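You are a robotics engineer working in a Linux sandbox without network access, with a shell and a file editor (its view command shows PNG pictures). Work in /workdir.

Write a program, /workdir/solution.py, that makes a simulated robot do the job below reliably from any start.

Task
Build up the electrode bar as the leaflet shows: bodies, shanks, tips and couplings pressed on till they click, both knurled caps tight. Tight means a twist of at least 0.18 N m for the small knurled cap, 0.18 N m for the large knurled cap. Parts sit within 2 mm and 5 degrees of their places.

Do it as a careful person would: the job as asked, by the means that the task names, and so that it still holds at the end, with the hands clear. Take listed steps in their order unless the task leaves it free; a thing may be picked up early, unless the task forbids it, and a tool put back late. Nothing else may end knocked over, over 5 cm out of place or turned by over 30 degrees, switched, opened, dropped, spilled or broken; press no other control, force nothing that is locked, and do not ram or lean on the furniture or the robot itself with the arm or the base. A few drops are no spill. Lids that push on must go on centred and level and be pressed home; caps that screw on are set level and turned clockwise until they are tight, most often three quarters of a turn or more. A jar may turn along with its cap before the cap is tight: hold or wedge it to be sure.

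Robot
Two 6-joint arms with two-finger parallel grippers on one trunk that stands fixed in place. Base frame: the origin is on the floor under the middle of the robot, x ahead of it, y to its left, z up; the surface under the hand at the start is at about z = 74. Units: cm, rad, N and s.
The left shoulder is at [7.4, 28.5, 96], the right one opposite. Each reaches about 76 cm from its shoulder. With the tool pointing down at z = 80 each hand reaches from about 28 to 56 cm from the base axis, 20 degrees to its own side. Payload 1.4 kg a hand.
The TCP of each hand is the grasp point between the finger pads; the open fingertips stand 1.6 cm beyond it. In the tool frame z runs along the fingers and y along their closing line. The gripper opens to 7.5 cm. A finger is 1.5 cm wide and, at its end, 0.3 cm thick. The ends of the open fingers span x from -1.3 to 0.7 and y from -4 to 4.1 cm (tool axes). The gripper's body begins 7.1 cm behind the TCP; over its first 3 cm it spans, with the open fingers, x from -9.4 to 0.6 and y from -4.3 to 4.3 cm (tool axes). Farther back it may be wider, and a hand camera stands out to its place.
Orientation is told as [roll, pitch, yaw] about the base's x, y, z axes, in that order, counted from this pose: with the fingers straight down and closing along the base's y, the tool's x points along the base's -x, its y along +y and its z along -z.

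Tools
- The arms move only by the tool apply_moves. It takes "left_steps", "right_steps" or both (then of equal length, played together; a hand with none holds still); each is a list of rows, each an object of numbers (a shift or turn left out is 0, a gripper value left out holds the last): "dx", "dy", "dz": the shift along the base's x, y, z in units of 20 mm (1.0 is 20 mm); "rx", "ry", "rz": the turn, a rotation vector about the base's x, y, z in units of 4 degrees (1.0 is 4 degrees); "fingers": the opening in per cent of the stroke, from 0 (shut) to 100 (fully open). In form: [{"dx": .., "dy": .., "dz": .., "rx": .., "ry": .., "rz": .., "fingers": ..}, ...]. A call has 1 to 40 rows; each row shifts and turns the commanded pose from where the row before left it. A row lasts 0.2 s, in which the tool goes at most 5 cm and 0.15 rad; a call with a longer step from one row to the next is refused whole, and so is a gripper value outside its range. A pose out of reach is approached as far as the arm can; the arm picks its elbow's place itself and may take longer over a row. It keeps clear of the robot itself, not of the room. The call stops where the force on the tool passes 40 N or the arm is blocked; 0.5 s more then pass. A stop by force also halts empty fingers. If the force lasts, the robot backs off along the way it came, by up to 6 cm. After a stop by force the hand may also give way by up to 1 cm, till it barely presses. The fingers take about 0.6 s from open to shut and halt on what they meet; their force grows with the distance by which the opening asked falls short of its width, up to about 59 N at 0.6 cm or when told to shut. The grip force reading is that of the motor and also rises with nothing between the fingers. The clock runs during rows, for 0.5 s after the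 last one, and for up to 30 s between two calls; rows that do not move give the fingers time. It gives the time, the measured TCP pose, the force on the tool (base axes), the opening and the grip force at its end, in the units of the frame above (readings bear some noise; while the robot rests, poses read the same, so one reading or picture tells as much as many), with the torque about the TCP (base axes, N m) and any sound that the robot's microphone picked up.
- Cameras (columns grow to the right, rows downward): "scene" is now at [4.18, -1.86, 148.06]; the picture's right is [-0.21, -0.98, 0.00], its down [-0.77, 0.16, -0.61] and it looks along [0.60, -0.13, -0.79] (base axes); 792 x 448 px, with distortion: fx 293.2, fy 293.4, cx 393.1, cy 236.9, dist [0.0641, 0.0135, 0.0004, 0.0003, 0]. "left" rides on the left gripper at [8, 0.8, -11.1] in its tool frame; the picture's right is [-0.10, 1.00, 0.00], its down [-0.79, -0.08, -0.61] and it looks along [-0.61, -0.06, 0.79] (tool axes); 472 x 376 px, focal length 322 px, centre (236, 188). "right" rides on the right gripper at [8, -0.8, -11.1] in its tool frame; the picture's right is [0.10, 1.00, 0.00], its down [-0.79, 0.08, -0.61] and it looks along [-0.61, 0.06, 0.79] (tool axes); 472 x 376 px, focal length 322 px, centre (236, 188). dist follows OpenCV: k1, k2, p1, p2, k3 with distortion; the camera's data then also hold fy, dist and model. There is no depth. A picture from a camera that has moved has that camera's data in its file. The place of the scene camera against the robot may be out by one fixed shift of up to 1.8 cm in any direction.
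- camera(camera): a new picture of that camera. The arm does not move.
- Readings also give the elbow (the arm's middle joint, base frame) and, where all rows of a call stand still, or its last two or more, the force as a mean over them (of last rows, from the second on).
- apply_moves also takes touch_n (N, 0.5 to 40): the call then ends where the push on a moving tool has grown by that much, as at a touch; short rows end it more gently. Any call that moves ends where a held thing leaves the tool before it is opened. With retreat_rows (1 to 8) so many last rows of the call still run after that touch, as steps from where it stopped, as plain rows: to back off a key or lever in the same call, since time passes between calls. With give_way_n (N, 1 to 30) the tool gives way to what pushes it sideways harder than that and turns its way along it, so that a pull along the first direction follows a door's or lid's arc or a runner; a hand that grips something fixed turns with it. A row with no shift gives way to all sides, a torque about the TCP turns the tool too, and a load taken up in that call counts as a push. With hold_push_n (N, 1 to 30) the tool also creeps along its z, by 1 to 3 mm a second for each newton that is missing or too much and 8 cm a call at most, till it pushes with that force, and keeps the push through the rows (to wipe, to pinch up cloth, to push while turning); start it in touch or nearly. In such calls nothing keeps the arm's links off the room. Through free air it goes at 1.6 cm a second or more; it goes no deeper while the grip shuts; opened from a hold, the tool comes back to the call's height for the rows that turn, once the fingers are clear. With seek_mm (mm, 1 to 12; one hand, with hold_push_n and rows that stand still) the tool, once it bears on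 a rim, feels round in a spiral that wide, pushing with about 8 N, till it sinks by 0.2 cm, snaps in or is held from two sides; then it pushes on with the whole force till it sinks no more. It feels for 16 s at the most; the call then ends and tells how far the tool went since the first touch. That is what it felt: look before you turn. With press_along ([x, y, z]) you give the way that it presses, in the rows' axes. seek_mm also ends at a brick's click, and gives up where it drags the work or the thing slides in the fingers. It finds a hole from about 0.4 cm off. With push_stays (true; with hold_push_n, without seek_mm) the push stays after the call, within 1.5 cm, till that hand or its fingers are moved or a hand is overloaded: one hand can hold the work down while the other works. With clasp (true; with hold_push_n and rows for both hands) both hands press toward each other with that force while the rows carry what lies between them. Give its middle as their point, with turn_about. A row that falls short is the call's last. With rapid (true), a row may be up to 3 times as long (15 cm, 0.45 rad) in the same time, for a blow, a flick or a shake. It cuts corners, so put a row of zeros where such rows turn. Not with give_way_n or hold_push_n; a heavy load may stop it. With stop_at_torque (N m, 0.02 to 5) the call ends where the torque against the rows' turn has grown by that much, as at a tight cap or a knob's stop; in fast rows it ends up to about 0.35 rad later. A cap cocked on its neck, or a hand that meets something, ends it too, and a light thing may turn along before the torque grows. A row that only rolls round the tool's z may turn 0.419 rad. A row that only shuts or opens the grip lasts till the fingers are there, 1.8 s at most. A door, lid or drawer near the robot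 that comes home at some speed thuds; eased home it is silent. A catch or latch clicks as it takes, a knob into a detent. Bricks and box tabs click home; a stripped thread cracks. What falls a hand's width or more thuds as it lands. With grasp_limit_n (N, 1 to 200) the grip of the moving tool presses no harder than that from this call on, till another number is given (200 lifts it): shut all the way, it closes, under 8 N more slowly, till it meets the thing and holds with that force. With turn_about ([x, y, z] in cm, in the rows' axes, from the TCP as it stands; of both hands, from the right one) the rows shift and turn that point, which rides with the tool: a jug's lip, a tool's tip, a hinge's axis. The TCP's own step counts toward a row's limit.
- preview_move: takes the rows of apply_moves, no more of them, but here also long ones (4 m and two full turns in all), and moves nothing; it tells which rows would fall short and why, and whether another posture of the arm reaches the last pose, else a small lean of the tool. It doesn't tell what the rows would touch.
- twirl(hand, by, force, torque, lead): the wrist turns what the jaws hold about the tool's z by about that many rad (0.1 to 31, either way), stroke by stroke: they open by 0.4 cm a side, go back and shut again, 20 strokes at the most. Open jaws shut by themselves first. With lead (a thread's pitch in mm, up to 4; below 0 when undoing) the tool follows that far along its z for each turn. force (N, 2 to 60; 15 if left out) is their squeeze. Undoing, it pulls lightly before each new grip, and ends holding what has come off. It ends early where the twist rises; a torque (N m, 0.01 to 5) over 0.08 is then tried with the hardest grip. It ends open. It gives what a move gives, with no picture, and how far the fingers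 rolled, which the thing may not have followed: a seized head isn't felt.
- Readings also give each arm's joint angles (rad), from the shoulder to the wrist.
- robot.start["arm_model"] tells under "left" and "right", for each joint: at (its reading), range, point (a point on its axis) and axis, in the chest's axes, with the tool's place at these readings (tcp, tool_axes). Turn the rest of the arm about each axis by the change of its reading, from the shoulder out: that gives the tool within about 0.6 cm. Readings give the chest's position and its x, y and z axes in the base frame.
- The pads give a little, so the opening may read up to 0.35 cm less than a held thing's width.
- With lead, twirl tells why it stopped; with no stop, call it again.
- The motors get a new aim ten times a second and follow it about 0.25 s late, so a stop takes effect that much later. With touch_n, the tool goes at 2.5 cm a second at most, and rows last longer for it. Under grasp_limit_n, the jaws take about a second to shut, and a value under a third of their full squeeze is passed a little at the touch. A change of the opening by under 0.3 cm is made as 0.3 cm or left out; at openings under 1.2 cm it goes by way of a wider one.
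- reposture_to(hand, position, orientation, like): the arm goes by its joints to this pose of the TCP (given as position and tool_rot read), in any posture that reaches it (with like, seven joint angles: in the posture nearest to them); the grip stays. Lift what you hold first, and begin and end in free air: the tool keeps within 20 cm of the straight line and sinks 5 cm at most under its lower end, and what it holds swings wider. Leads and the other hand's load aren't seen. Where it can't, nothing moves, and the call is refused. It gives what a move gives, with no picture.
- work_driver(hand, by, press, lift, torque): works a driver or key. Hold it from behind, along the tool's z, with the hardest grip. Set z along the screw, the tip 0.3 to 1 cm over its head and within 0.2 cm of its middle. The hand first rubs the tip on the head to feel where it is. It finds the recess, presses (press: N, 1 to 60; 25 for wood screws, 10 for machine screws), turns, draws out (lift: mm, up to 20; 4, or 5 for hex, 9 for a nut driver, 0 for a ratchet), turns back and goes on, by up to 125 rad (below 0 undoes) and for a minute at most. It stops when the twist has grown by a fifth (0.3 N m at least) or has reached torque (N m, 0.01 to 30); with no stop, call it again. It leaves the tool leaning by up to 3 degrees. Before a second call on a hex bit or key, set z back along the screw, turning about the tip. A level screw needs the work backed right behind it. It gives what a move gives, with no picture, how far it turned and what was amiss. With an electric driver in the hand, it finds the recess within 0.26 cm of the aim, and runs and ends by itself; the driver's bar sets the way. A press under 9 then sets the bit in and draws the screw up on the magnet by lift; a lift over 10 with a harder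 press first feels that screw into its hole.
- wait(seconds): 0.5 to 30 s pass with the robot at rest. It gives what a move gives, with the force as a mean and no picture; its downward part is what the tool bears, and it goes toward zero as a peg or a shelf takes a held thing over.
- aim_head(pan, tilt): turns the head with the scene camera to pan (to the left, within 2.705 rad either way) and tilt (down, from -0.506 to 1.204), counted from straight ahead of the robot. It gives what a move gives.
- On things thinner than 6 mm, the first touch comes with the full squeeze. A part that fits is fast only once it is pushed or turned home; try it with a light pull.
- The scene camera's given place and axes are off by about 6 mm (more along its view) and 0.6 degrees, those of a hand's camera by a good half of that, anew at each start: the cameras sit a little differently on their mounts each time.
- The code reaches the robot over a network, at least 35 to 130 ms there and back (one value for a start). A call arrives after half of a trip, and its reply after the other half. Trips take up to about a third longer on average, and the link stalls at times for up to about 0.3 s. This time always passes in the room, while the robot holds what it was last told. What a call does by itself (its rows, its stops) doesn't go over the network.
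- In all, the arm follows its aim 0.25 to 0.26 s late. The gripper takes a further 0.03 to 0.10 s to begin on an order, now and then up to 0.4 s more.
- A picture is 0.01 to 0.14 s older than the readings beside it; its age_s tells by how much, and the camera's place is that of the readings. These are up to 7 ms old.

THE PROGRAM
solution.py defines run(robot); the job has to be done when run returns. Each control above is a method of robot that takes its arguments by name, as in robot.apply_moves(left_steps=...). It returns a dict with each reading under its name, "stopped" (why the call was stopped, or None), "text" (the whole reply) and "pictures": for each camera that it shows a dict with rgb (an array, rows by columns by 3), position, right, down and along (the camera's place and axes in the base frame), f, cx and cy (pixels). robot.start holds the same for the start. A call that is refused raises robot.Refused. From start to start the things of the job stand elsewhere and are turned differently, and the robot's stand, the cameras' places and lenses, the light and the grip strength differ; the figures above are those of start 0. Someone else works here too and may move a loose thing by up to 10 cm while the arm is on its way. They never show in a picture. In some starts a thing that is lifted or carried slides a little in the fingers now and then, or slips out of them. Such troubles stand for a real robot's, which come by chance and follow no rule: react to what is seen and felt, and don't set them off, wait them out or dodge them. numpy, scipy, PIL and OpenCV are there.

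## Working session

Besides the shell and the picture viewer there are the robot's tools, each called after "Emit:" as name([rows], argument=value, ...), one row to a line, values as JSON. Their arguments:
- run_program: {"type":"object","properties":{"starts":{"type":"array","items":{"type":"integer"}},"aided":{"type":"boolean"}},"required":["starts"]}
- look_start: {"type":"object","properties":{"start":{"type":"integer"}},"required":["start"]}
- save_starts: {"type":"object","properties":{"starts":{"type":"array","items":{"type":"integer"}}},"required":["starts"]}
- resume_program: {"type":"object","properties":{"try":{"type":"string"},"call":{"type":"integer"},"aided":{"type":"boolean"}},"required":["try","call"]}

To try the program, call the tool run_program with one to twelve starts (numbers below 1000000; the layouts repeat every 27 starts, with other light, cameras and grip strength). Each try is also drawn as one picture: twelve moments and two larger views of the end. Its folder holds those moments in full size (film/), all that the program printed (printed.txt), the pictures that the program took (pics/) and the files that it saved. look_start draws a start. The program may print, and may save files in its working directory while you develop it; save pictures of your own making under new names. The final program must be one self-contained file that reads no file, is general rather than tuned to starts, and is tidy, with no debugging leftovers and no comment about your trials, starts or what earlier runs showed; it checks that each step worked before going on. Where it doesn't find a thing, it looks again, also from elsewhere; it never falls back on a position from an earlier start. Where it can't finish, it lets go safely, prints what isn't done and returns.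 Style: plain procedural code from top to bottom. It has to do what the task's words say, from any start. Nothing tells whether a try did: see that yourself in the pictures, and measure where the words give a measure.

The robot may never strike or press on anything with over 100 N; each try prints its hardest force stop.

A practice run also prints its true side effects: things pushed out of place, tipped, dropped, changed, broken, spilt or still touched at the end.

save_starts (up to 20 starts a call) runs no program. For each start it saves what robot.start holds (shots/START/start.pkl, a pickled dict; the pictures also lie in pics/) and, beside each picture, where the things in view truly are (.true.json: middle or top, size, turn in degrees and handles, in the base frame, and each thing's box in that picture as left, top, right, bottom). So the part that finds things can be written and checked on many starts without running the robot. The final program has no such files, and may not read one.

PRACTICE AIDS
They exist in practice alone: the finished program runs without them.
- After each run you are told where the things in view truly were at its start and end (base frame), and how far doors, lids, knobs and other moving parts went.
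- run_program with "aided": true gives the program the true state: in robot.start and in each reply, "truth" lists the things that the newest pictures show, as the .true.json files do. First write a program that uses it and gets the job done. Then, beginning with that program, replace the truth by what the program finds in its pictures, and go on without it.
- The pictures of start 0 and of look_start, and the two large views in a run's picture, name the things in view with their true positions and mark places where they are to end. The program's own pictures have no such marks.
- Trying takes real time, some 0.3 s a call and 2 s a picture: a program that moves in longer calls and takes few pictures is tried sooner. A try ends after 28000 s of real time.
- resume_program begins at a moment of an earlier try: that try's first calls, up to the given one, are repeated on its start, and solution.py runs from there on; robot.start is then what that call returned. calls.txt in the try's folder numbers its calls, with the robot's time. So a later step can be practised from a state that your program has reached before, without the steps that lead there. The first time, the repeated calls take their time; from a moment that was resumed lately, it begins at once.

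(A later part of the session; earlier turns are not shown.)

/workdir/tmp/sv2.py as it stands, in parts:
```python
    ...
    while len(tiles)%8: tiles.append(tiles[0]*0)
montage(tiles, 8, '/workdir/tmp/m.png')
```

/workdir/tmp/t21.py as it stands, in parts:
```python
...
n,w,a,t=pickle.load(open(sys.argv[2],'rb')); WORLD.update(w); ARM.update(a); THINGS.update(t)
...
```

Emit:
run_program(starts=[20,21,22,23,24,25,26,109,110,113,114,118])

```text
start 20: the program ran to its end; ended at 1635 s after 950 calls; force stops 0; side effects: none; picture: runs/050_start20/film.png
truly, at the start (base frame, cm): long water tube middle [47.2, 29.8, 78.5], turned -94.0 degrees; short water tube middle [53.2, 29.3, 77.5], turned -94.0 degrees; small insulating bush middle [34.4, -35.2, 75.4], turned -166.0 degrees; small ceramic pin middle [44.7, -32.9, 76.1], turned 125.0 degrees; large ceramic pin middle [38.3, -31.8, 76.1], turned 126.0 degrees; long copper shank middle [35.4, 1.4, 75.1], turned -13.0 degrees; domed welding tip middle [40.8, -16.3, 75.1], turned -177.0 degrees; short copper shank middle [38.6, 16.7, 75.1], turned 41.0 degrees; domed welding tip middle [61.9, -4.3, 75.1], turned -126.0 degrees; small electrode body middle [64.9, -39.6, 75.3], turned -31.0 degrees; small knurled cap middle [35.0, -6.9, 75.4], turned -121.0 degrees; large electrode body middle [39.2, -22.5, 75.7], turned -27.0 degrees; large knurled cap middle [50.3, -43.6, 75.4], turned -64.0 degrees; blue water coupling middle [33.2, 13.7, 75.0], turned 50.0 degrees; red water coupling middle [45.7, 13.9, 75.0], turned 107.0 degrees; white stem holder middle [54.0, -34.0, 75.3], turned -90.0 degrees
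truly, at the end (base frame, cm): large ceramic pin middle [48.0, -9.2, 82.5], turned -126.0 degrees; long copper shank middle [48.0, 3.2, 80.4], turned 177.0 degrees; domed welding tip middle [48.0, -15.2, 82.3], turned 102.0 degrees; short copper shank middle [48.0, -15.2, 79.4], turned -101.0 degrees; domed welding tip middle [48.0, 3.2, 84.3], turned 173.0 degrees; small electrode body middle [48.0, -2.8, 78.8], turned 152.0 degrees; small knurled cap middle [48.0, -2.8, 81.7], turned -14.0 degrees; large electrode body middle [48.0, -9.2, 78.8], turned -160.0 degrees; large knurled cap middle [48.0, -9.2, 81.7], turned -7.0 degrees; blue water coupling middle [48.0, 7.8, 79.2], turned 80.0 degrees; red water coupling middle [48.0, -19.8, 79.2], turned -32.0 degrees; white stem holder middle [54.0, -34.0, 75.3], turned -90.0 degrees
The electrode bar is built.

start 21: the program ran to its end; ended at 1705 s after 982 calls; force stops 0; side effects: none; picture: runs/050_start21/film.png
truly, at the start (base frame, cm): long water tube middle [50.0, 24.8, 78.5], turned -90.0 degrees; short water tube middle [56.0, 24.8, 77.5], turned -90.0 degrees; small insulating bush middle [44.6, -13.7, 75.4], turned -98.0 degrees; small ceramic pin middle [63.8, -24.6, 76.1], turned -93.0 degrees; large insulating bush middle [64.5, 13.7, 75.4], turned 118.0 degrees; large ceramic pin middle [55.8, -46.6, 76.1], turned -63.0 degrees; long copper shank middle [66.7, 32.1, 75.1], turned -117.0 degrees; domed welding tip middle [40.3, 6.4, 75.1], turned 128.0 degrees; short copper shank middle [40.4, -5.1, 75.1], turned -155.0 degrees; domed welding tip middle [37.1, 2.0, 75.1], turned 75.0 degrees; small electrode body middle [65.4, -9.8, 75.3], turned 116.0 degrees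; small knurled cap middle [39.7, -37.1, 75.4], turned -77.0 degrees; large electrode body middle [45.1, -6.2, 75.7], turned -172.0 degrees; large knurled cap middle [39.9, -13.5, 75.4], turned -74.0 degrees; blue water coupling middle [48.6, 30.7, 75.0], turned -23.0 degrees; red water coupling middle [64.7, 6.6, 75.0], turned 129.0 degrees
truly, at the end (base frame, cm): small ceramic pin middle [53.0, -2.8, 82.5], turned -87.0 degrees; large ceramic pin middle [53.0, -9.2, 82.5], turned -22.0 degrees; long copper shank middle [53.0, 3.2, 80.4], turned 67.0 degrees; domed welding tip middle [53.0, -15.2, 82.3], turned 99.0 degrees; short copper shank middle [53.0, -15.2, 79.4], turned 31.0 degrees; domed welding tip middle [53.0, 3.2, 84.3], turned -154.0 degrees; small electrode body middle [53.0, -2.8, 78.8], turned 118.0 degrees; small knurled cap middle [53.0, -2.8, 81.7], turned -5.0 degrees; large electrode body middle [53.0, -9.2, 78.8], turned 11.0 degrees; large knurled cap middle [53.0, -9.2, 81.7], turned 41.0 degrees; blue water coupling middle [53.0, 7.8, 79.2], turned 90.0 degrees; red water coupling middle [53.0, -19.8, 79.2], turned -111.0 degrees
The electrode bar is built.

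start 22: the program ran to its end; ended at 1752 s after 1032 calls; force stops 0; side effects: none; picture: runs/050_start22/film.png
truly, at the start (base frame, cm): long water tube middle [43.3, 54.5, 78.5], turned -86.0 degrees; short water tube middle [49.3, 55.0, 77.5], turned -86.0 degrees; small insulating bush middle [61.2, 32.0, 75.4], turned 142.0 degrees; small ceramic pin middle [57.3, -15.8, 76.1], turned -79.0 degrees; large insulating bush middle [59.4, 5.4, 75.4], turned 16.0 degrees; large ceramic pin middle [41.9, 13.0, 76.1], turned 45.0 degrees; long copper shank middle [46.0, 21.1, 75.1], turned -74.0 degrees; domed welding tip middle [40.3, 37.4, 75.1], turned 0.0 degrees; short copper shank middle [61.0, 14.9, 75.1], turned -75.0 degrees; domed welding tip middle [46.4, 7.3, 75.1], turned 3.0 degrees; small electrode body middle [46.8, 28.8, 75.6], turned -141.0 degrees; small knurled cap middle [40.9, -6.4, 75.4], turned -127.0 degrees; large electrode body middle [38.1, 18.5, 75.7], turned 133.0 degrees; large knurled cap middle [48.9, -1.6, 75.4], turned -160.0 degrees; red water coupling middle [66.6, 23.8, 75.0], turned 169.0 degrees; black shank holder middle [49.5, 52.2, 75.4], turned -86.0 degrees
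truly, at the end (base frame, cm): large ceramic pin middle [53.0, 20.7, 82.5], turned 155.0 degrees; long copper shank middle [53.0, 33.2, 80.4], turned 95.0 degrees; domed welding tip middle [53.0, 14.8, 82.3], turned -130.0 degrees; short copper shank middle [53.0, 14.8, 79.4], turned -127.0 degrees; domed welding tip middle [53.0, 33.2, 84.3], turned -140.0 degrees; small electrode body middle [53.0, 27.2, 78.8], turned 91.0 degrees; small knurled cap middle [53.0, 27.2, 81.7], turned 70.0 degrees; large electrode body middle [53.0, 20.8, 78.8], turned -153.0 degrees; large knurled cap middle [53.0, 20.8, 81.7], turned 53.0 degrees; blue water coupling middle [53.0, 37.8, 79.2], turned -36.0 degrees; red water coupling middle [53.0, 10.2, 79.2], turned -128.0 degrees; black shank holder middle [49.5, 52.2, 75.4], turned -86.0 degrees
The electrode bar is built.

start 23: the program ran to its end; ended at 813 s after 475 calls; force stops 0; side effects: none; picture: runs/050_start23/film.png
truly, at the start (base frame, cm): long water tube middle [44.2, 37.0, 78.5], turned -89.0 degrees; short water tube middle [50.2, 37.1, 77.5], turned -89.0 degrees; small insulating bush middle [32.4, 30.4, 75.4], turned -87.0 degrees; large insulating bush middle [38.9, -11.6, 75.4], turned -53.0 degrees; large ceramic pin middle [47.8, -9.1, 74.9], turned 1.0 degrees; long copper shank middle [60.6, 19.5, 75.1], turned 63.0 degrees; domed welding tip middle [43.7, 46.7, 75.1], turned 149.0 degrees; domed welding tip middle [37.9, 25.5, 75.1], turned 99.0 degrees; small electrode body middle [35.9, 3.5, 75.3], turned -71.0 degrees; small knurled cap middle [33.5, -12.6, 75.4], turned -168.0 degrees; large electrode body middle [54.0, -6.1, 75.9], turned -69.0 degrees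; large knurled cap middle [43.2, -17.8, 75.4], turned 93.0 degrees; blue water coupling middle [46.2, 26.9, 75.0], turned -24.0 degrees; red water coupling middle [55.6, 17.2, 75.0], turned 149.0 degrees; black shank holder middle [50.2, 34.3, 75.4], turned -89.0 degrees; white stem holder middle [53.4, -16.2, 75.3], turned -83.0 degrees
truly, at the end (base frame, cm): long water tube middle [44.2, 37.0, 78.5], turned -89.0 degrees; short water tube middle [50.2, 37.1, 77.5], turned -89.0 degrees; small ceramic pin middle [48.0, 12.2, 82.5], turned -87.0 degrees; large insulating bush middle [48.0, 5.8, 80.6], turned -36.0 degrees; large ceramic pin middle [47.8, -9.1, 74.9], turned 1.0 degrees; long copper shank middle [60.6, 19.5, 75.1], turned 63.0 degrees; domed welding tip middle [43.7, 46.7, 75.1], turned 149.0 degrees; short copper shank middle [63.4, 44.8, 75.1], turned -72.0 degrees; domed welding tip middle [37.9, 25.5, 75.1], turned 99.0 degrees; small electrode body middle [48.0, 12.2, 78.8], turned 91.0 degrees; small knurled cap middle [33.5, -12.6, 75.4], turned -168.0 degrees; large electrode body middle [48.0, 5.8, 78.8], turned -127.0 degrees; large knurled cap middle [43.2, -17.8, 75.4], turned 93.0 degrees; blue water coupling middle [46.2, 26.9, 75.0], turned -24.0 degrees; red water coupling middle [55.6, 17.2, 75.0], turned 149.0 degrees; black shank holder middle [50.2, 34.3, 75.4], turned -89.0 degrees
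Stopped: there is no way to bring the large pin to its place
Not done: large pin, small cap, large cap, long tube, short tube, long shank, short shank, first tip, second tip, blue coupling, red coupling

start 24: the program ran to its end; ended at 1797 s after 1120 calls; force stops 1, the hardest at 40 N; side effects: none; picture: runs/050_start24/film.png
truly, at the start (base frame, cm): small insulating bush middle [61.3, 0.2, 75.4], turned -35.0 degrees; small ceramic pin middle [63.2, -9.2, 76.1], turned -144.0 degrees; large insulating bush middle [60.3, -5.2, 75.4], turned 141.0 degrees; large ceramic pin middle [38.5, -26.9, 76.1], turned -17.0 degrees; long copper shank middle [49.8, 40.1, 75.1], turned 154.0 degrees; domed welding tip middle [48.5, -21.4, 75.1], turned -3.0 degrees; short copper shank middle [45.5, 27.9, 75.1], turned -98.0 degrees; domed welding tip middle [67.9, -3.0, 75.1], turned 137.0 degrees; small electrode body middle [41.7, -19.5, 75.3], turned -136.0 degrees; small knurled cap middle [63.8, 5.1, 75.4], turned -151.0 degrees; large electrode body middle [46.4, -14.3, 75.7], turned -156.0 degrees; large knurled cap middle [47.2, -32.9, 75.4], turned -160.0 degrees; red water coupling middle [35.3, 26.8, 75.0], turned 146.0 degrees; white stem holder middle [59.0, -24.0, 75.3], turned -90.0 degrees; black shank holder middle [59.0, 29.0, 75.4], turned -91.0 degrees
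truly, at the end (base frame, cm): large ceramic pin middle [53.0, 0.8, 82.5], turned -57.0 degrees; long copper shank middle [53.0, 13.2, 80.4], turned 84.0 degrees; domed welding tip middle [53.0, -5.2, 82.3], turned 85.0 degrees; short copper shank middle [53.0, -5.2, 79.4], turned -180.0 degrees; domed welding tip middle [52.9, 13.2, 84.5], turned 171.0 degrees; small electrode body middle [53.0, 7.2, 78.8], turned 111.0 degrees; small knurled cap middle [53.0, 7.2, 81.7], turned -92.0 degrees; large electrode body middle [53.0, 0.8, 78.8], turned -128.0 degrees; large knurled cap middle [53.0, 0.8, 81.7], turned 158.0 degrees; blue water coupling middle [53.0, 17.8, 79.2], turned 78.0 degrees; red water coupling middle [53.0, -9.8, 79.2], turned 146.0 degrees
The electrode bar is built.

start 25: the program ran to its end; ended at 1206 s after 706 calls; force stops 0; side effects: none; picture: runs/050_start25/film.png
truly, at the start (base frame, cm): long water tube middle [45.0, 29.8, 78.5], turned -90.0 degrees; short water tube middle [51.0, 29.8, 77.5], turned -90.0 degrees; small insulating bush middle [37.5, 0.6, 75.4], turned -143.0 degrees; small ceramic pin middle [51.0, -42.4, 76.1], turned 162.0 degrees; large insulating bush middle [38.7, 9.0, 75.4], turned 1.0 degrees; large ceramic pin middle [72.1, -35.1, 76.1], turned -108.0 degrees; long copper shank middle [58.8, 11.0, 75.1], turned -29.0 degrees; domed welding tip middle [35.2, -6.8, 75.1], turned 48.0 degrees; short copper shank middle [55.6, 33.8, 75.1], turned -177.0 degrees; domed welding tip middle [60.1, -6.8, 75.1], turned 15.0 degrees; small electrode body middle [59.4, -17.7, 75.3], turned -33.0 degrees; small knurled cap middle [61.4, -12.3, 75.4], turned 78.0 degrees; large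 electrode body middle [41.9, -20.2, 75.7], turned -83.0 degrees; large knurled cap middle [42.4, -29.9, 75.4], turned -177.0 degrees; blue water coupling middle [63.7, 37.0, 75.0], turned -19.0 degrees; red water coupling middle [57.7, 16.3, 75.0], turned -62.0 degrees
truly, at the end (base frame, cm): long water tube middle [48.0, 8.2, 79.2], turned 60.0 degrees; short water tube middle [48.0, -10.2, 78.2], turned -131.0 degrees; large ceramic pin middle [48.0, -4.2, 82.5], turned -138.0 degrees; long copper shank middle [60.0, 5.2, 75.1], turned -120.0 degrees; domed welding tip middle [35.2, -6.8, 75.1], turned 48.0 degrees; short copper shank middle [55.6, 33.8, 75.1], turned -177.0 degrees; domed welding tip middle [60.1, -6.8, 75.1], turned 15.0 degrees; small electrode body middle [48.0, 2.2, 78.8], turned 169.0 degrees; small knurled cap middle [48.0, 2.2, 81.7], turned 74.0 degrees; large electrode body middle [48.0, -4.2, 78.8], turned -136.0 degrees; large knurled cap middle [48.0, -4.2, 81.7], turned -167.0 degrees; blue water coupling middle [63.7, 37.0, 75.0], turned -19.0 degrees; red water coupling middle [57.7, 16.3, 75.0], turned -62.0 degrees; black shank holder middle [51.0, 27.0, 75.4], turned -90.0 degrees
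Stopped: there is no way to bring the long shank to its place
Not done: long shank, short shank, first tip, second tip, blue coupling, red coupling

start 26: the program ran to its end; ended at 2827 s after 1687 calls; force stops 0; side effects: none; picture: runs/050_start26/film.png
truly, at the start (base frame, cm): long water tube middle [53.5, 19.8, 78.5], turned -94.0 degrees; short water tube middle [59.5, 19.4, 77.5], turned -94.0 degrees; small insulating bush middle [44.5, 0.3, 75.4], turned -27.0 degrees; small ceramic pin middle [41.8, -18.8, 76.1], turned -84.0 degrees; large insulating bush middle [44.0, -41.7, 75.4], turned 53.0 degrees; large ceramic pin middle [47.6, -30.4, 76.1], turned 77.0 degrees; long copper shank middle [44.7, 14.3, 75.1], turned 42.0 degrees; domed welding tip middle [43.5, -7.2, 75.1], turned 93.0 degrees; short copper shank middle [60.0, 27.4, 75.1], turned 122.0 degrees; domed welding tip middle [46.1, 20.2, 75.1], turned 108.0 degrees; small electrode body middle [64.0, -5.8, 75.3], turned -101.0 degrees; small knurled cap middle [49.7, -37.7, 75.4], turned -2.0 degrees; large electrode body middle [36.0, -32.5, 75.7], turned 84.0 degrees; large knurled cap middle [57.9, -51.7, 75.4], turned -78.0 degrees; blue water coupling middle [64.3, 6.6, 75.0], turned 98.0 degrees; red water coupling middle [72.2, 17.0, 75.0], turned -28.0 degrees
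truly, at the end (base frame, cm): long copper shank middle [53.0, -1.8, 80.4], turned 179.0 degrees; domed welding tip middle [53.0, -1.8, 84.4], turned 127.0 degrees; short copper shank middle [53.0, -20.2, 79.4], turned -119.0 degrees; domed welding tip middle [53.0, -20.2, 82.3], turned 56.0 degrees; small electrode body middle [53.0, -7.8, 78.8], turned 82.0 degrees; small knurled cap middle [53.0, -7.8, 81.7], turned 28.0 degrees; large electrode body middle [53.0, -14.2, 78.8], turned -180.0 degrees; large knurled cap middle [53.0, -14.2, 81.7], turned -91.0 degrees; blue water coupling middle [53.0, 2.8, 79.2], turned 138.0 degrees; red water coupling middle [53.0, -24.8, 79.2], turned -101.0 degrees
The electrode bar is built.

start 109: the program ran to its end; ended at 1949 s after 1178 calls; force stops 0; side effects: none; picture: runs/050_start109/film.png
truly, at the start (base frame, cm): long water tube middle [44.2, 20.0, 78.5], turned -82.0 degrees; short water tube middle [50.1, 20.9, 77.5], turned -82.0 degrees; small insulating bush middle [33.6, 13.2, 75.4], turned 108.0 degrees; small ceramic pin middle [40.8, -41.1, 76.1], turned -112.0 degrees; large insulating bush middle [57.5, -0.9, 75.4], turned -105.0 degrees; large ceramic pin middle [42.3, -48.1, 76.1], turned -52.0 degrees; long copper shank middle [42.5, 10.1, 75.1], turned -36.0 degrees; domed welding tip middle [70.0, 11.4, 75.1], turned 151.0 degrees; short copper shank middle [52.4, 28.4, 75.1], turned -18.0 degrees; domed welding tip middle [32.8, 6.7, 75.1], turned -144.0 degrees; small knurled cap middle [35.3, -28.3, 75.4], turned 118.0 degrees; large electrode body middle [58.9, -25.3, 75.7], turned -128.0 degrees; large knurled cap middle [42.3, -30.9, 75.4], turned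 -171.0 degrees; blue water coupling middle [32.7, -1.3, 75.0], turned -33.0 degrees; red water coupling middle [39.8, 4.5, 75.0], turned -177.0 degrees; black shank holder middle [50.5, 18.1, 75.4], turned -82.0 degrees
truly, at the end (base frame, cm): large ceramic pin middle [48.0, -14.2, 82.5], turned 76.0 degrees; long copper shank middle [48.0, -1.8, 80.4], turned 43.0 degrees; domed welding tip middle [48.0, -1.8, 84.4], turned 32.0 degrees; short copper shank middle [48.0, -20.2, 79.4], turned 36.0 degrees; domed welding tip middle [48.0, -20.2, 82.3], turned -50.0 degrees; small electrode body middle [48.0, -7.8, 78.8], turned -162.0 degrees; small knurled cap middle [48.0, -7.8, 81.7], turned 121.0 degrees; large electrode body middle [48.0, -14.2, 78.8], turned -165.0 degrees; large knurled cap middle [48.0, -14.2, 81.7], turned -41.0 degrees; blue water coupling middle [48.0, 2.8, 79.2], turned 131.0 degrees; red water coupling middle [48.0, -24.8, 79.2], turned -75.0 degrees; white stem holder middle [54.0, -39.0, 75.3], turned -90.0 degrees
The electrode bar is built.

start 110: the program ran to its end; ended at 1932 s after 1158 calls; force stops 0; side effects: none; picture: runs/050_start110/film.png
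truly, at the start (base frame, cm): long water tube middle [48.1, 16.2, 78.5], turned -92.0 degrees; short water tube middle [54.1, 16.0, 77.5], turned -92.0 degrees; small insulating bush middle [56.8, 3.5, 75.4], turned -40.0 degrees; small ceramic pin middle [39.1, -18.4, 76.1], turned -145.0 degrees; large insulating bush middle [37.7, -4.8, 75.4], turned 48.0 degrees; long copper shank middle [56.7, -4.0, 75.1], turned 29.0 degrees; domed welding tip middle [53.8, 23.3, 75.1], turned -149.0 degrees; short copper shank middle [61.7, -17.3, 75.1], turned 27.0 degrees; domed welding tip middle [39.3, 7.6, 75.1], turned -15.0 degrees; small knurled cap middle [49.6, -53.6, 75.4], turned -73.0 degrees; large electrode body middle [31.0, -25.2, 75.7], turned 18.0 degrees; large knurled cap middle [56.7, -19.5, 75.4], turned -57.0 degrees; blue water coupling middle [38.4, 19.5, 75.0], turned 23.0 degrees; red water coupling middle [50.7, 7.0, 75.0], turned 89.0 degrees; white stem holder middle [54.0, -39.0, 75.3], turned -90.0 degrees; black shank holder middle [54.0, 13.2, 75.4], turned -92.0 degrees
truly, at the end (base frame, cm): large ceramic pin middle [48.0, -14.2, 82.5], turned 122.0 degrees; long copper shank middle [48.0, -1.8, 80.4], turned 43.0 degrees; domed welding tip middle [48.0, -20.2, 82.4], turned 131.0 degrees; short copper shank middle [48.0, -20.2, 79.4], turned -95.0 degrees; domed welding tip middle [48.0, -1.8, 84.3], turned -23.0 degrees; small electrode body middle [48.0, -7.8, 78.8], turned 78.0 degrees; small knurled cap middle [48.0, -7.8, 81.7], turned 143.0 degrees; large electrode body middle [48.0, -14.2, 78.8], turned -166.0 degrees; large knurled cap middle [48.0, -14.2, 81.7], turned -96.0 degrees; blue water coupling middle [48.0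, 2.7, 79.2], turned 151.0 degrees; red water coupling middle [48.0, -24.8, 79.2], turned -55.0 degrees; white stem holder middle [54.0, -39.0, 75.3], turned -90.0 degrees
The electrode bar is built.

start 113: the program ran to its end; ended at 1800 s after 1076 calls; force stops 0; side effects: none; picture: runs/050_start113/film.png
truly, at the start (base frame, cm): long water tube middle [42.6, 36.9, 78.5], turned -84.0 degrees; short water tube middle [48.6, 37.5, 77.5], turned -84.0 degrees; small insulating bush middle [36.2, 14.0, 75.4], turned 178.0 degrees; small ceramic pin middle [57.4, 4.3, 76.1], turned 131.0 degrees; large insulating bush middle [36.0, -3.9, 75.4], turned -167.0 degrees; large ceramic pin middle [46.8, -17.2, 76.1], turned 67.0 degrees; long copper shank middle [60.9, 4.7, 75.1], turned -104.0 degrees; domed welding tip middle [35.3, 6.4, 75.1], turned -150.0 degrees; short copper shank middle [62.9, 37.9, 75.1], turned 166.0 degrees; domed welding tip middle [33.5, 28.4, 75.1], turned -76.0 degrees; small electrode body middle [44.2, -26.2, 75.3], turned 102.0 degrees; small knurled cap middle [62.4, -6.9, 75.4], turned -81.0 degrees; large electrode body middle [48.0, -11.9, 75.7], turned -83.0 degrees; large knurled cap middle [64.2, -19.3, 75.4], turned -32.0 degrees; blue water coupling middle [55.5, 9.0, 75.0], turned 106.0 degrees; red water coupling middle [55.2, 28.3, 75.0], turned -30.0 degrees
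truly, at the end (base frame, cm): large ceramic pin middle [48.0, 5.8, 82.5], turned 56.0 degrees; long copper shank middle [48.0, 18.2, 80.4], turned -25.0 degrees; domed welding tip middle [48.0, -0.2, 82.3], turned -10.0 degrees; short copper shank middle [48.0, -0.2, 79.4], turned -106.0 degrees; domed welding tip middle [48.0, 18.2, 84.3], turned -65.0 degrees; small electrode body middle [48.0, 12.2, 78.8], turned 173.0 degrees; small knurled cap middle [48.0, 12.2, 81.7], turned -102.0 degrees; large electrode body middle [48.0, 5.8, 78.8], turned 90.0 degrees; large knurled cap middle [48.0, 5.8, 81.7], turned -2.0 degrees; blue water coupling middle [48.0, 22.8, 79.2], turned 47.0 degrees; red water coupling middle [47.9, -4.8, 79.2], turned -162.0 degrees; black shank holder middle [48.9, 34.8, 75.4], turned -84.0 degrees
The electrode bar is built.

start 114: the program ran to its end; ended at 1966 s after 1223 calls; force stops 0; side effects: none; picture: runs/050_start114/film.png
truly, at the start (base frame, cm): small insulating bush middle [37.0, -30.9, 75.4], turned -128.0 degrees; small ceramic pin middle [52.1, -16.3, 76.9], turned -106.0 degrees; large insulating bush middle [35.1, -1.1, 75.4], turned -165.0 degrees; large ceramic pin middle [42.8, -38.4, 76.1], turned 180.0 degrees; long copper shank middle [37.7, -7.7, 75.1], turned 171.0 degrees; domed welding tip middle [58.3, 6.1, 75.1], turned -120.0 degrees; short copper shank middle [49.1, 27.9, 75.1], turned 104.0 degrees; domed welding tip middle [30.2, -0.5, 75.1], turned -133.0 degrees; small electrode body middle [62.0, -49.4, 75.3], turned 142.0 degrees; small knurled cap middle [43.3, -29.5, 75.4], turned -80.0 degrees; large electrode body middle [36.5, -22.6, 75.7], turned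 -112.0 degrees; large knurled cap middle [38.0, -36.0, 75.4], turned 36.0 degrees; blue water coupling middle [35.4, 21.7, 75.0], turned 178.0 degrees; red water coupling middle [56.9, -6.6, 75.0], turned -135.0 degrees; black shank holder middle [48.9, 15.9, 75.4], turned -93.0 degrees; white stem holder middle [54.0, -39.0, 75.3], turned -90.0 degrees
truly, at the end (base frame, cm): long copper shank middle [48.0, -1.8, 80.4], turned 140.0 degrees; domed welding tip middle [48.0, -1.8, 84.3], turned -129.0 degrees; short copper shank middle [48.0, -20.2, 79.4], turned -128.0 degrees; domed welding tip middle [48.0, -20.2, 82.3], turned -81.0 degrees; small electrode body middle [48.0, -7.8, 78.8], turned -166.0 degrees; small knurled cap middle [48.0, -7.8, 81.7], turned -29.0 degrees; large electrode body middle [48.0, -14.2, 78.8], turned -167.0 degrees; large knurled cap middle [48.0, -14.2, 81.7], turned 54.0 degrees; blue water coupling middle [48.0, 2.8, 79.2], turned -176.0 degrees; red water coupling middle [48.0, -24.9, 79.2], turned 12.0 degrees; white stem holder middle [54.0, -39.0, 75.3], turned -90.0 degrees
The electrode bar is built.

start 118: the program ran to its end; ended at 1901 s after 1116 calls; force stops 0; side effects: none; picture: runs/050_start118/film.png
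truly, at the start (base frame, cm): small insulating bush middle [44.3, -34.1, 75.4], turned 7.0 degrees; small ceramic pin middle [64.4, -15.7, 76.1], turned 10.0 degrees; large insulating bush middle [37.0, 20.4, 75.4], turned -167.0 degrees; large ceramic pin middle [54.7, -40.3, 76.1], turned -40.0 degrees; long copper shank middle [37.4, 1.4, 75.1], turned -122.0 degrees; domed welding tip middle [46.4, 28.0, 75.1], turned 49.0 degrees; short copper shank middle [54.2, 3.5, 75.4], turned 51.0 degrees; domed welding tip middle [39.4, 39.1, 75.1], turned 67.0 degrees; small electrode body middle [37.5, -26.0, 75.3], turned -141.0 degrees; small knurled cap middle [65.9, -34.0, 75.4], turned 133.0 degrees; large electrode body middle [34.1, -31.6, 75.7], turned 162.0 degrees; large knurled cap middle [61.3, -11.2, 75.4], turned -171.0 degrees; blue water coupling middle [38.2, 26.9, 75.0], turned 120.0 degrees; red water coupling middle [61.9, 7.6, 75.0], turned 80.0 degrees; white stem holder middle [54.0, -29.0, 75.3], turned -90.0 degrees; black shank holder middle [59.1, 28.3, 75.4], turned -92.0 degrees
truly, at the end (base frame, cm): long copper shank middle [48.0, 8.2, 80.4], turned 156.0 degrees; domed welding tip middle [48.0, 8.2, 84.3], turned 147.0 degrees; short copper shank middle [48.0, -10.2, 79.4], turned -115.0 degrees; domed welding tip middle [48.0, -10.2, 82.4], turned 46.0 degrees; small electrode body middle [48.0, 2.2, 78.8], turned 87.0 degrees; small knurled cap middle [48.0, 2.2, 81.7], turned 94.0 degrees; large electrode body middle [48.0, -4.2, 78.8], turned -169.0 degrees; large knurled cap middle [48.0, -4.2, 81.7], turned -126.0 degrees; blue water coupling middle [48.0, 12.8, 79.2], turned 135.0 degrees; red water coupling middle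 [48.0, -14.8, 79.2], turned -125.0 degrees
The electrode bar is built.
```

```bash
cd /workdir; ls runs/050_start23 runs/050_start23/film; ls runs/050_start23/pics | tail -12; tail -5 runs/050_start23/calls.txt | cut -c1-250
```

```text
runs/050_start23:
calls.txt
film
film.png
pics
printed.txt
solution.py

runs/050_start23/film:
00_0s.png
01_32s.png
02_61s.png
03_96s.png
04_143s.png
05_200s.png
06_253s.png
07_362s.png
08_449s.png
09_625s.png
10_731s.png
11_813s.png
502_right.json
502_right.png
505_right.json
505_right.png
510_right.json
510_right.png
516_right.json
516_right.png
519_right.json
519_right.png
522_right.json
522_right.png
471 784.2 s camera
472 787.5 s apply_moves
473 788.3 s apply_moves
474 788.3 s camera
475 813.4 s apply_moves
```

View /workdir/runs/050_start23/film.png

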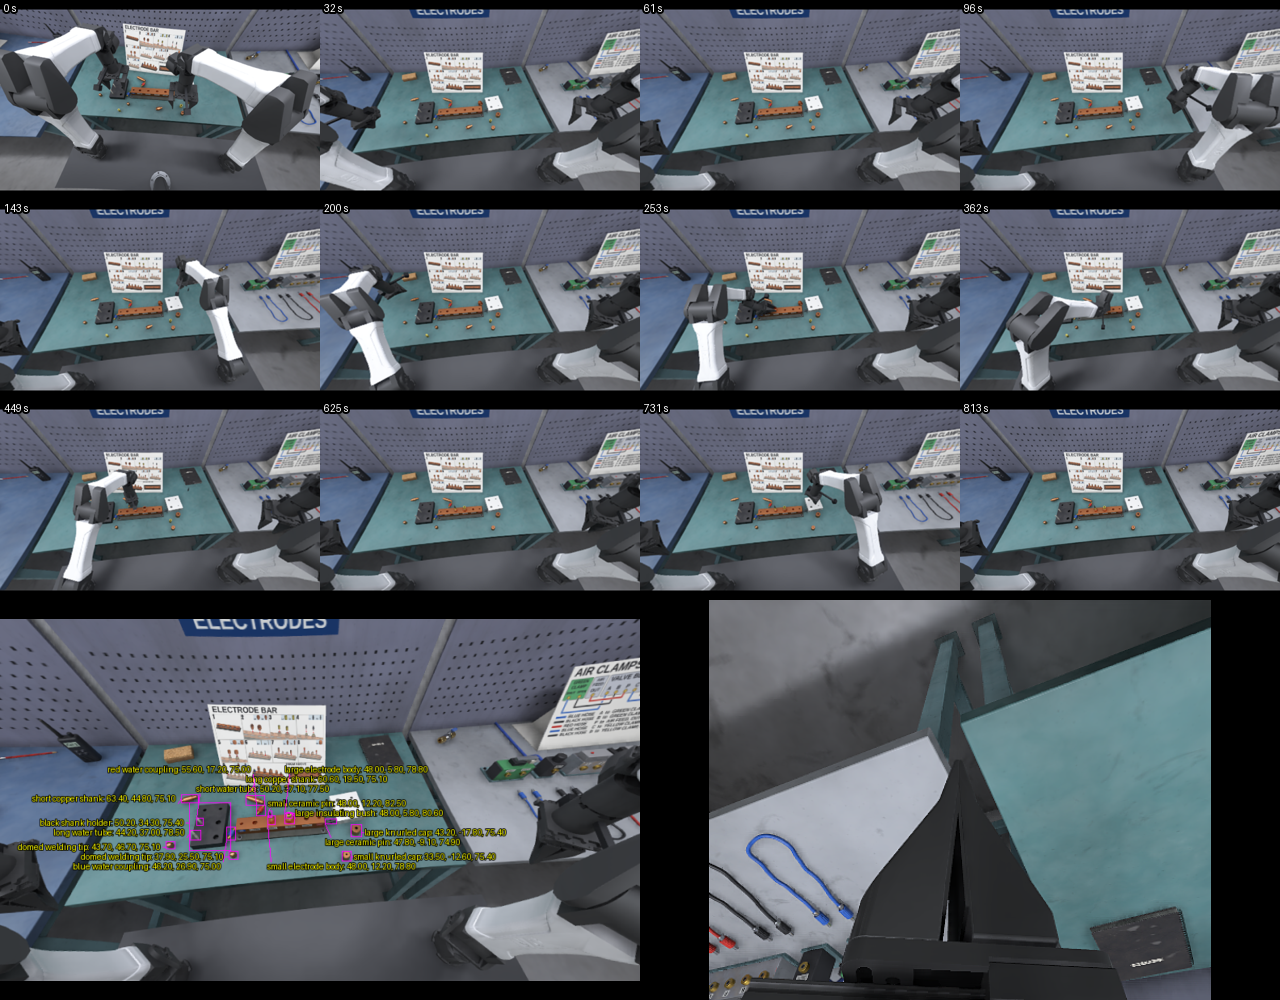

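```bash
cd /workdir && cat > tmp/pm.py <<'E'
# pm.py RUN n... | -last k : montage of a run's own pictures
import sys,glob,cv2,numpy as np
run=sys.argv[1]; fs=sorted(glob.glob(f'/workdir/runs/{run}/pics/*.png'), key=lambda f:int(f.split('/')[-1].split('_')[0]))
num=lambda f:int(f.split('/')[-1].split('_')[0])
if sys.argv[2]=='-last': fs=fs[-int(sys.argv[3]):]
elif sys.argv[2]=='-range': fs=[f for f in fs if int(sys.argv[3])<=num(f)<=int(sys.argv[4])]
else: fs=[f for f in fs if str(num(f)) in sys.argv[2:]]
k=1.0 if len(fs)<=6 else 0.66 if len(fs)<=16 else 0.5; cols=3 if len(fs)<=6 else 4 if len(fs)<=16 else 6
T=[]
for f in fs:
    im=cv2.imread(f)
    if 'scene' not in f: im=im[::-1,::-1]
    im=cv2.resize(im,(int(472*k),int(376*k)),interpolation=cv2.INTER_AREA); cv2.putText(im,f.split('/')[-1][:-4],(2,12),0,0.45,(0,255,255),1); T.append(im)
while len(T)%cols: T.append(T[0]*0)
cv2.imwrite('/workdir/tmp/m.png',np.vstack([np.hstack(T[i:i+cols]) for i in range(0,len(T),cols)]))
E
python3 tmp/pm.py 050_start23 -last 6; cp tmp/m.png tmp/m1.png; python3 tmp/pm.py 050_start25 -last 12; cat runs/050_start23/pics/522_right.json
```

```text
{"position": [37.76, -7.66, 89.23], "right": [0.7871, 0.5466, 0.2858], "down": [0.0214, -0.4873, 0.873], "along": [0.6165, -0.681, -0.3953], "f": 321.6, "cx": 236.0, "cy": 188.0, "age_s": 0.025}
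```

View /workdir/tmp/m1.png

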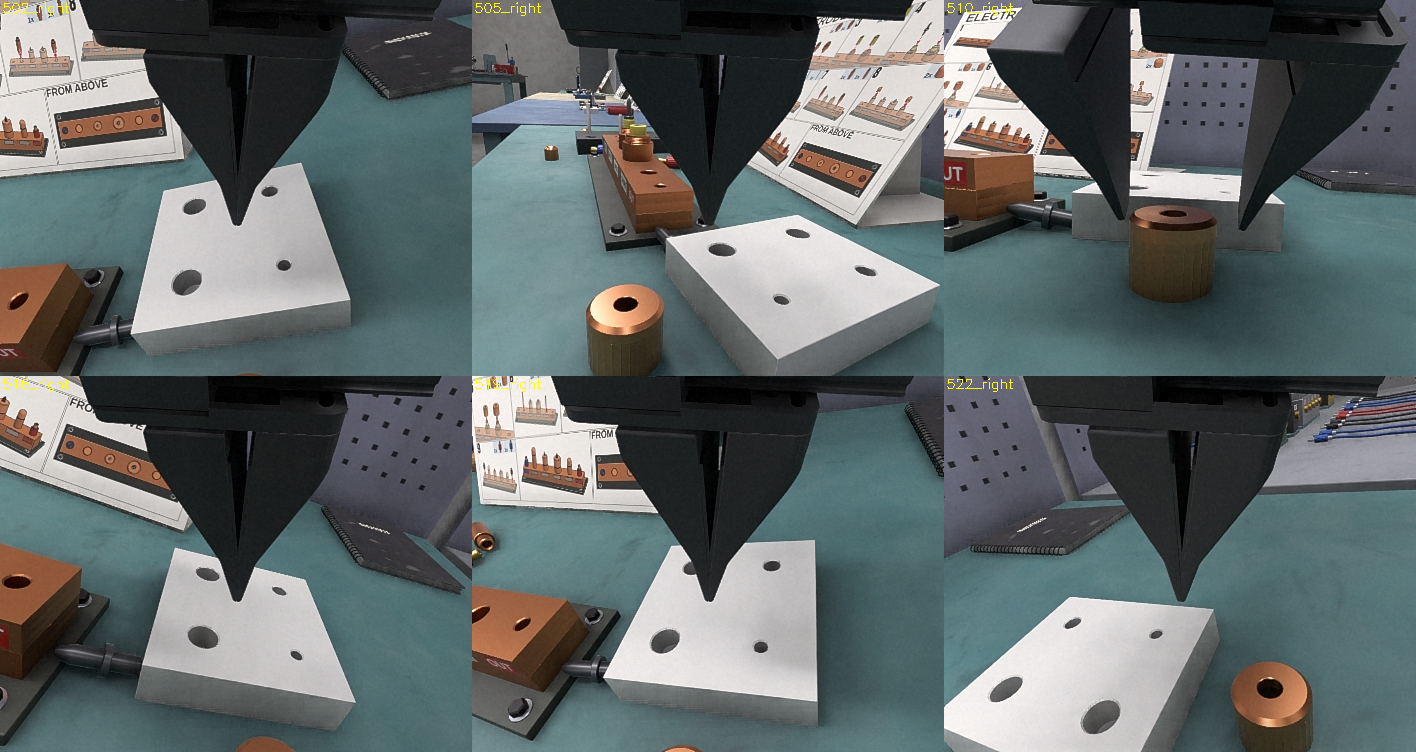

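View /workdir/tmp/m.png

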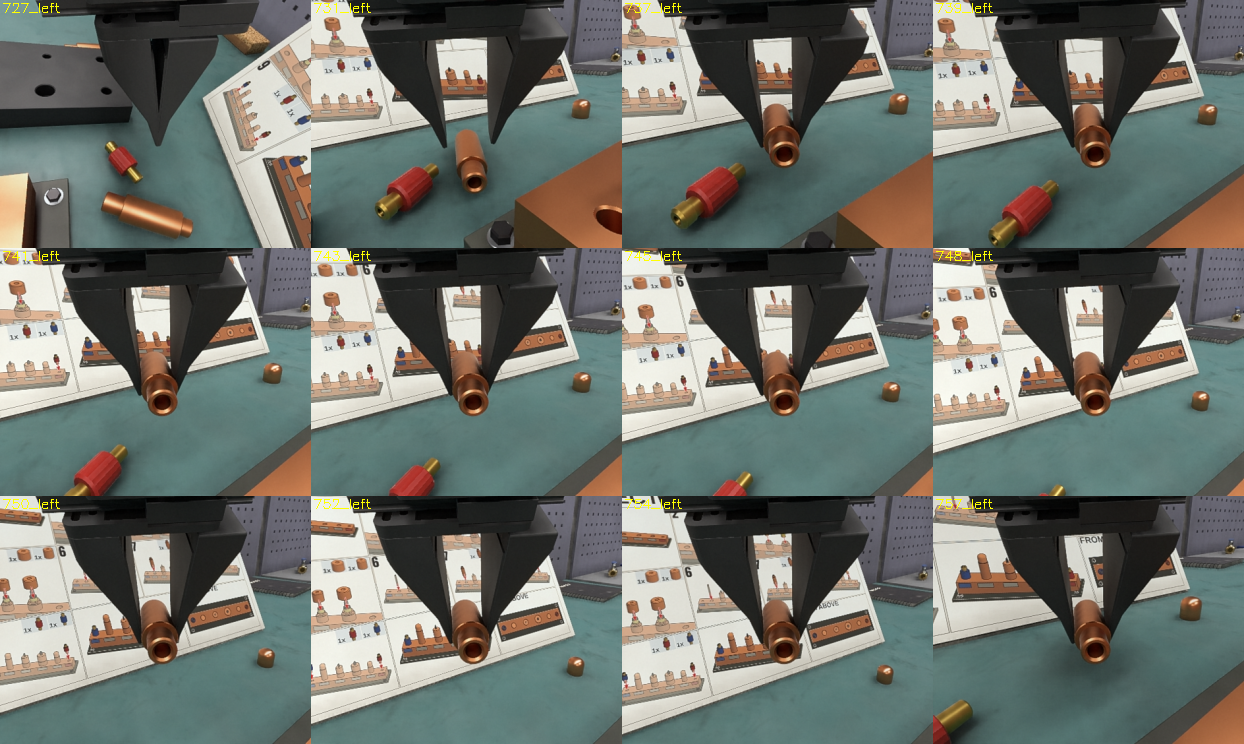

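```bash
cd /workdir && ls runs/050_start24/pics | grep png | tail -42 | tr '\n' ' '; python3 tmp/pm.py 050_start24 -range 900 1030
```

```text
593_right.png 599_right.png 605_right.png 624_right.png 630_left.png 760_left.png 764_left.png 770_left.png 773_left.png 786_left.png 790_left.png 794_left.png 800_left.png 804_left.png 813_left.png 817_left.png 821_left.png 826_left.png 829_left.png 838_left.png 849_left.png 863_left.png 867_left.png 874_left.png 879_left.png 888_left.png 899_right.png 915_right.png 919_right.png 927_right.png 932_right.png 939_right.png 949_right.png 953_right.png 961_right.png 964_right.png 968_right.png 972_right.png 976_right.png 980_left.png 994_right.png 998_right.png 
```

View /workdir/tmp/m.png

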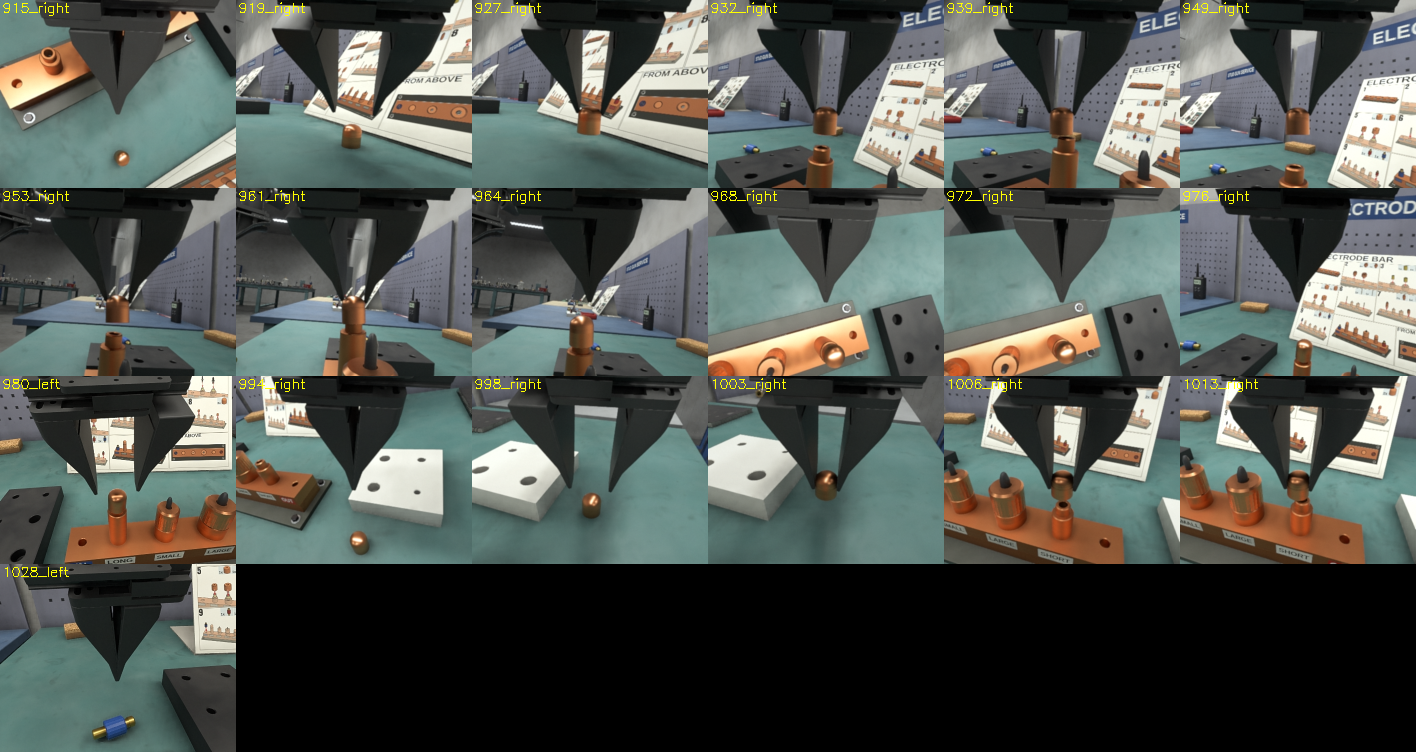

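```bash
cd /workdir && ls && wc -l src/* && cat build.sh && ls runs | tail -15
```

```text
__pycache__
barfit.py
build.sh
calls.py
dev.py
dev_m.py
dev_survey.py
dev_x1.py
dig.py
ed.py
harness.py
kfit.py
kin.py
lib.py
mont.py
moved.py
pics
runs
shots
solution.py
src
src_048
src_049
start0
tmp
tr.py
vis.py
   265 src/p1_base.py
   420 src/p2_cam.py
   447 src/p3_things.py
   232 src/p4_room.py
   266 src/p5_plan.py
   194 src/p6_look.py
   530 src/p7_act.py
  2354 total
#!/bin/bash
# build.sh [devfiles]: with devfiles, the dev harness is appended; without, the lines marked #D are left out
cd /workdir
if [ -n "$1" ]; then cat src/p*.py | sed 's/^def run(robot)/def main(robot)/' > solution.py; cat "$@" harness.py >> solution.py; else cat src/p*.py | grep -v '  #D$' > solution.py; fi
python3 -c "import ast;ast.parse(open('solution.py').read())" && wc -l solution.py; python3 -m pyflakes solution.py 2>/dev/null | head
049_start95
049_start96
049_start99
050_start109
050_start110
050_start113
050_start114
050_start118
050_start20
050_start21
050_start22
050_start23
050_start24
050_start25
050_start26
```

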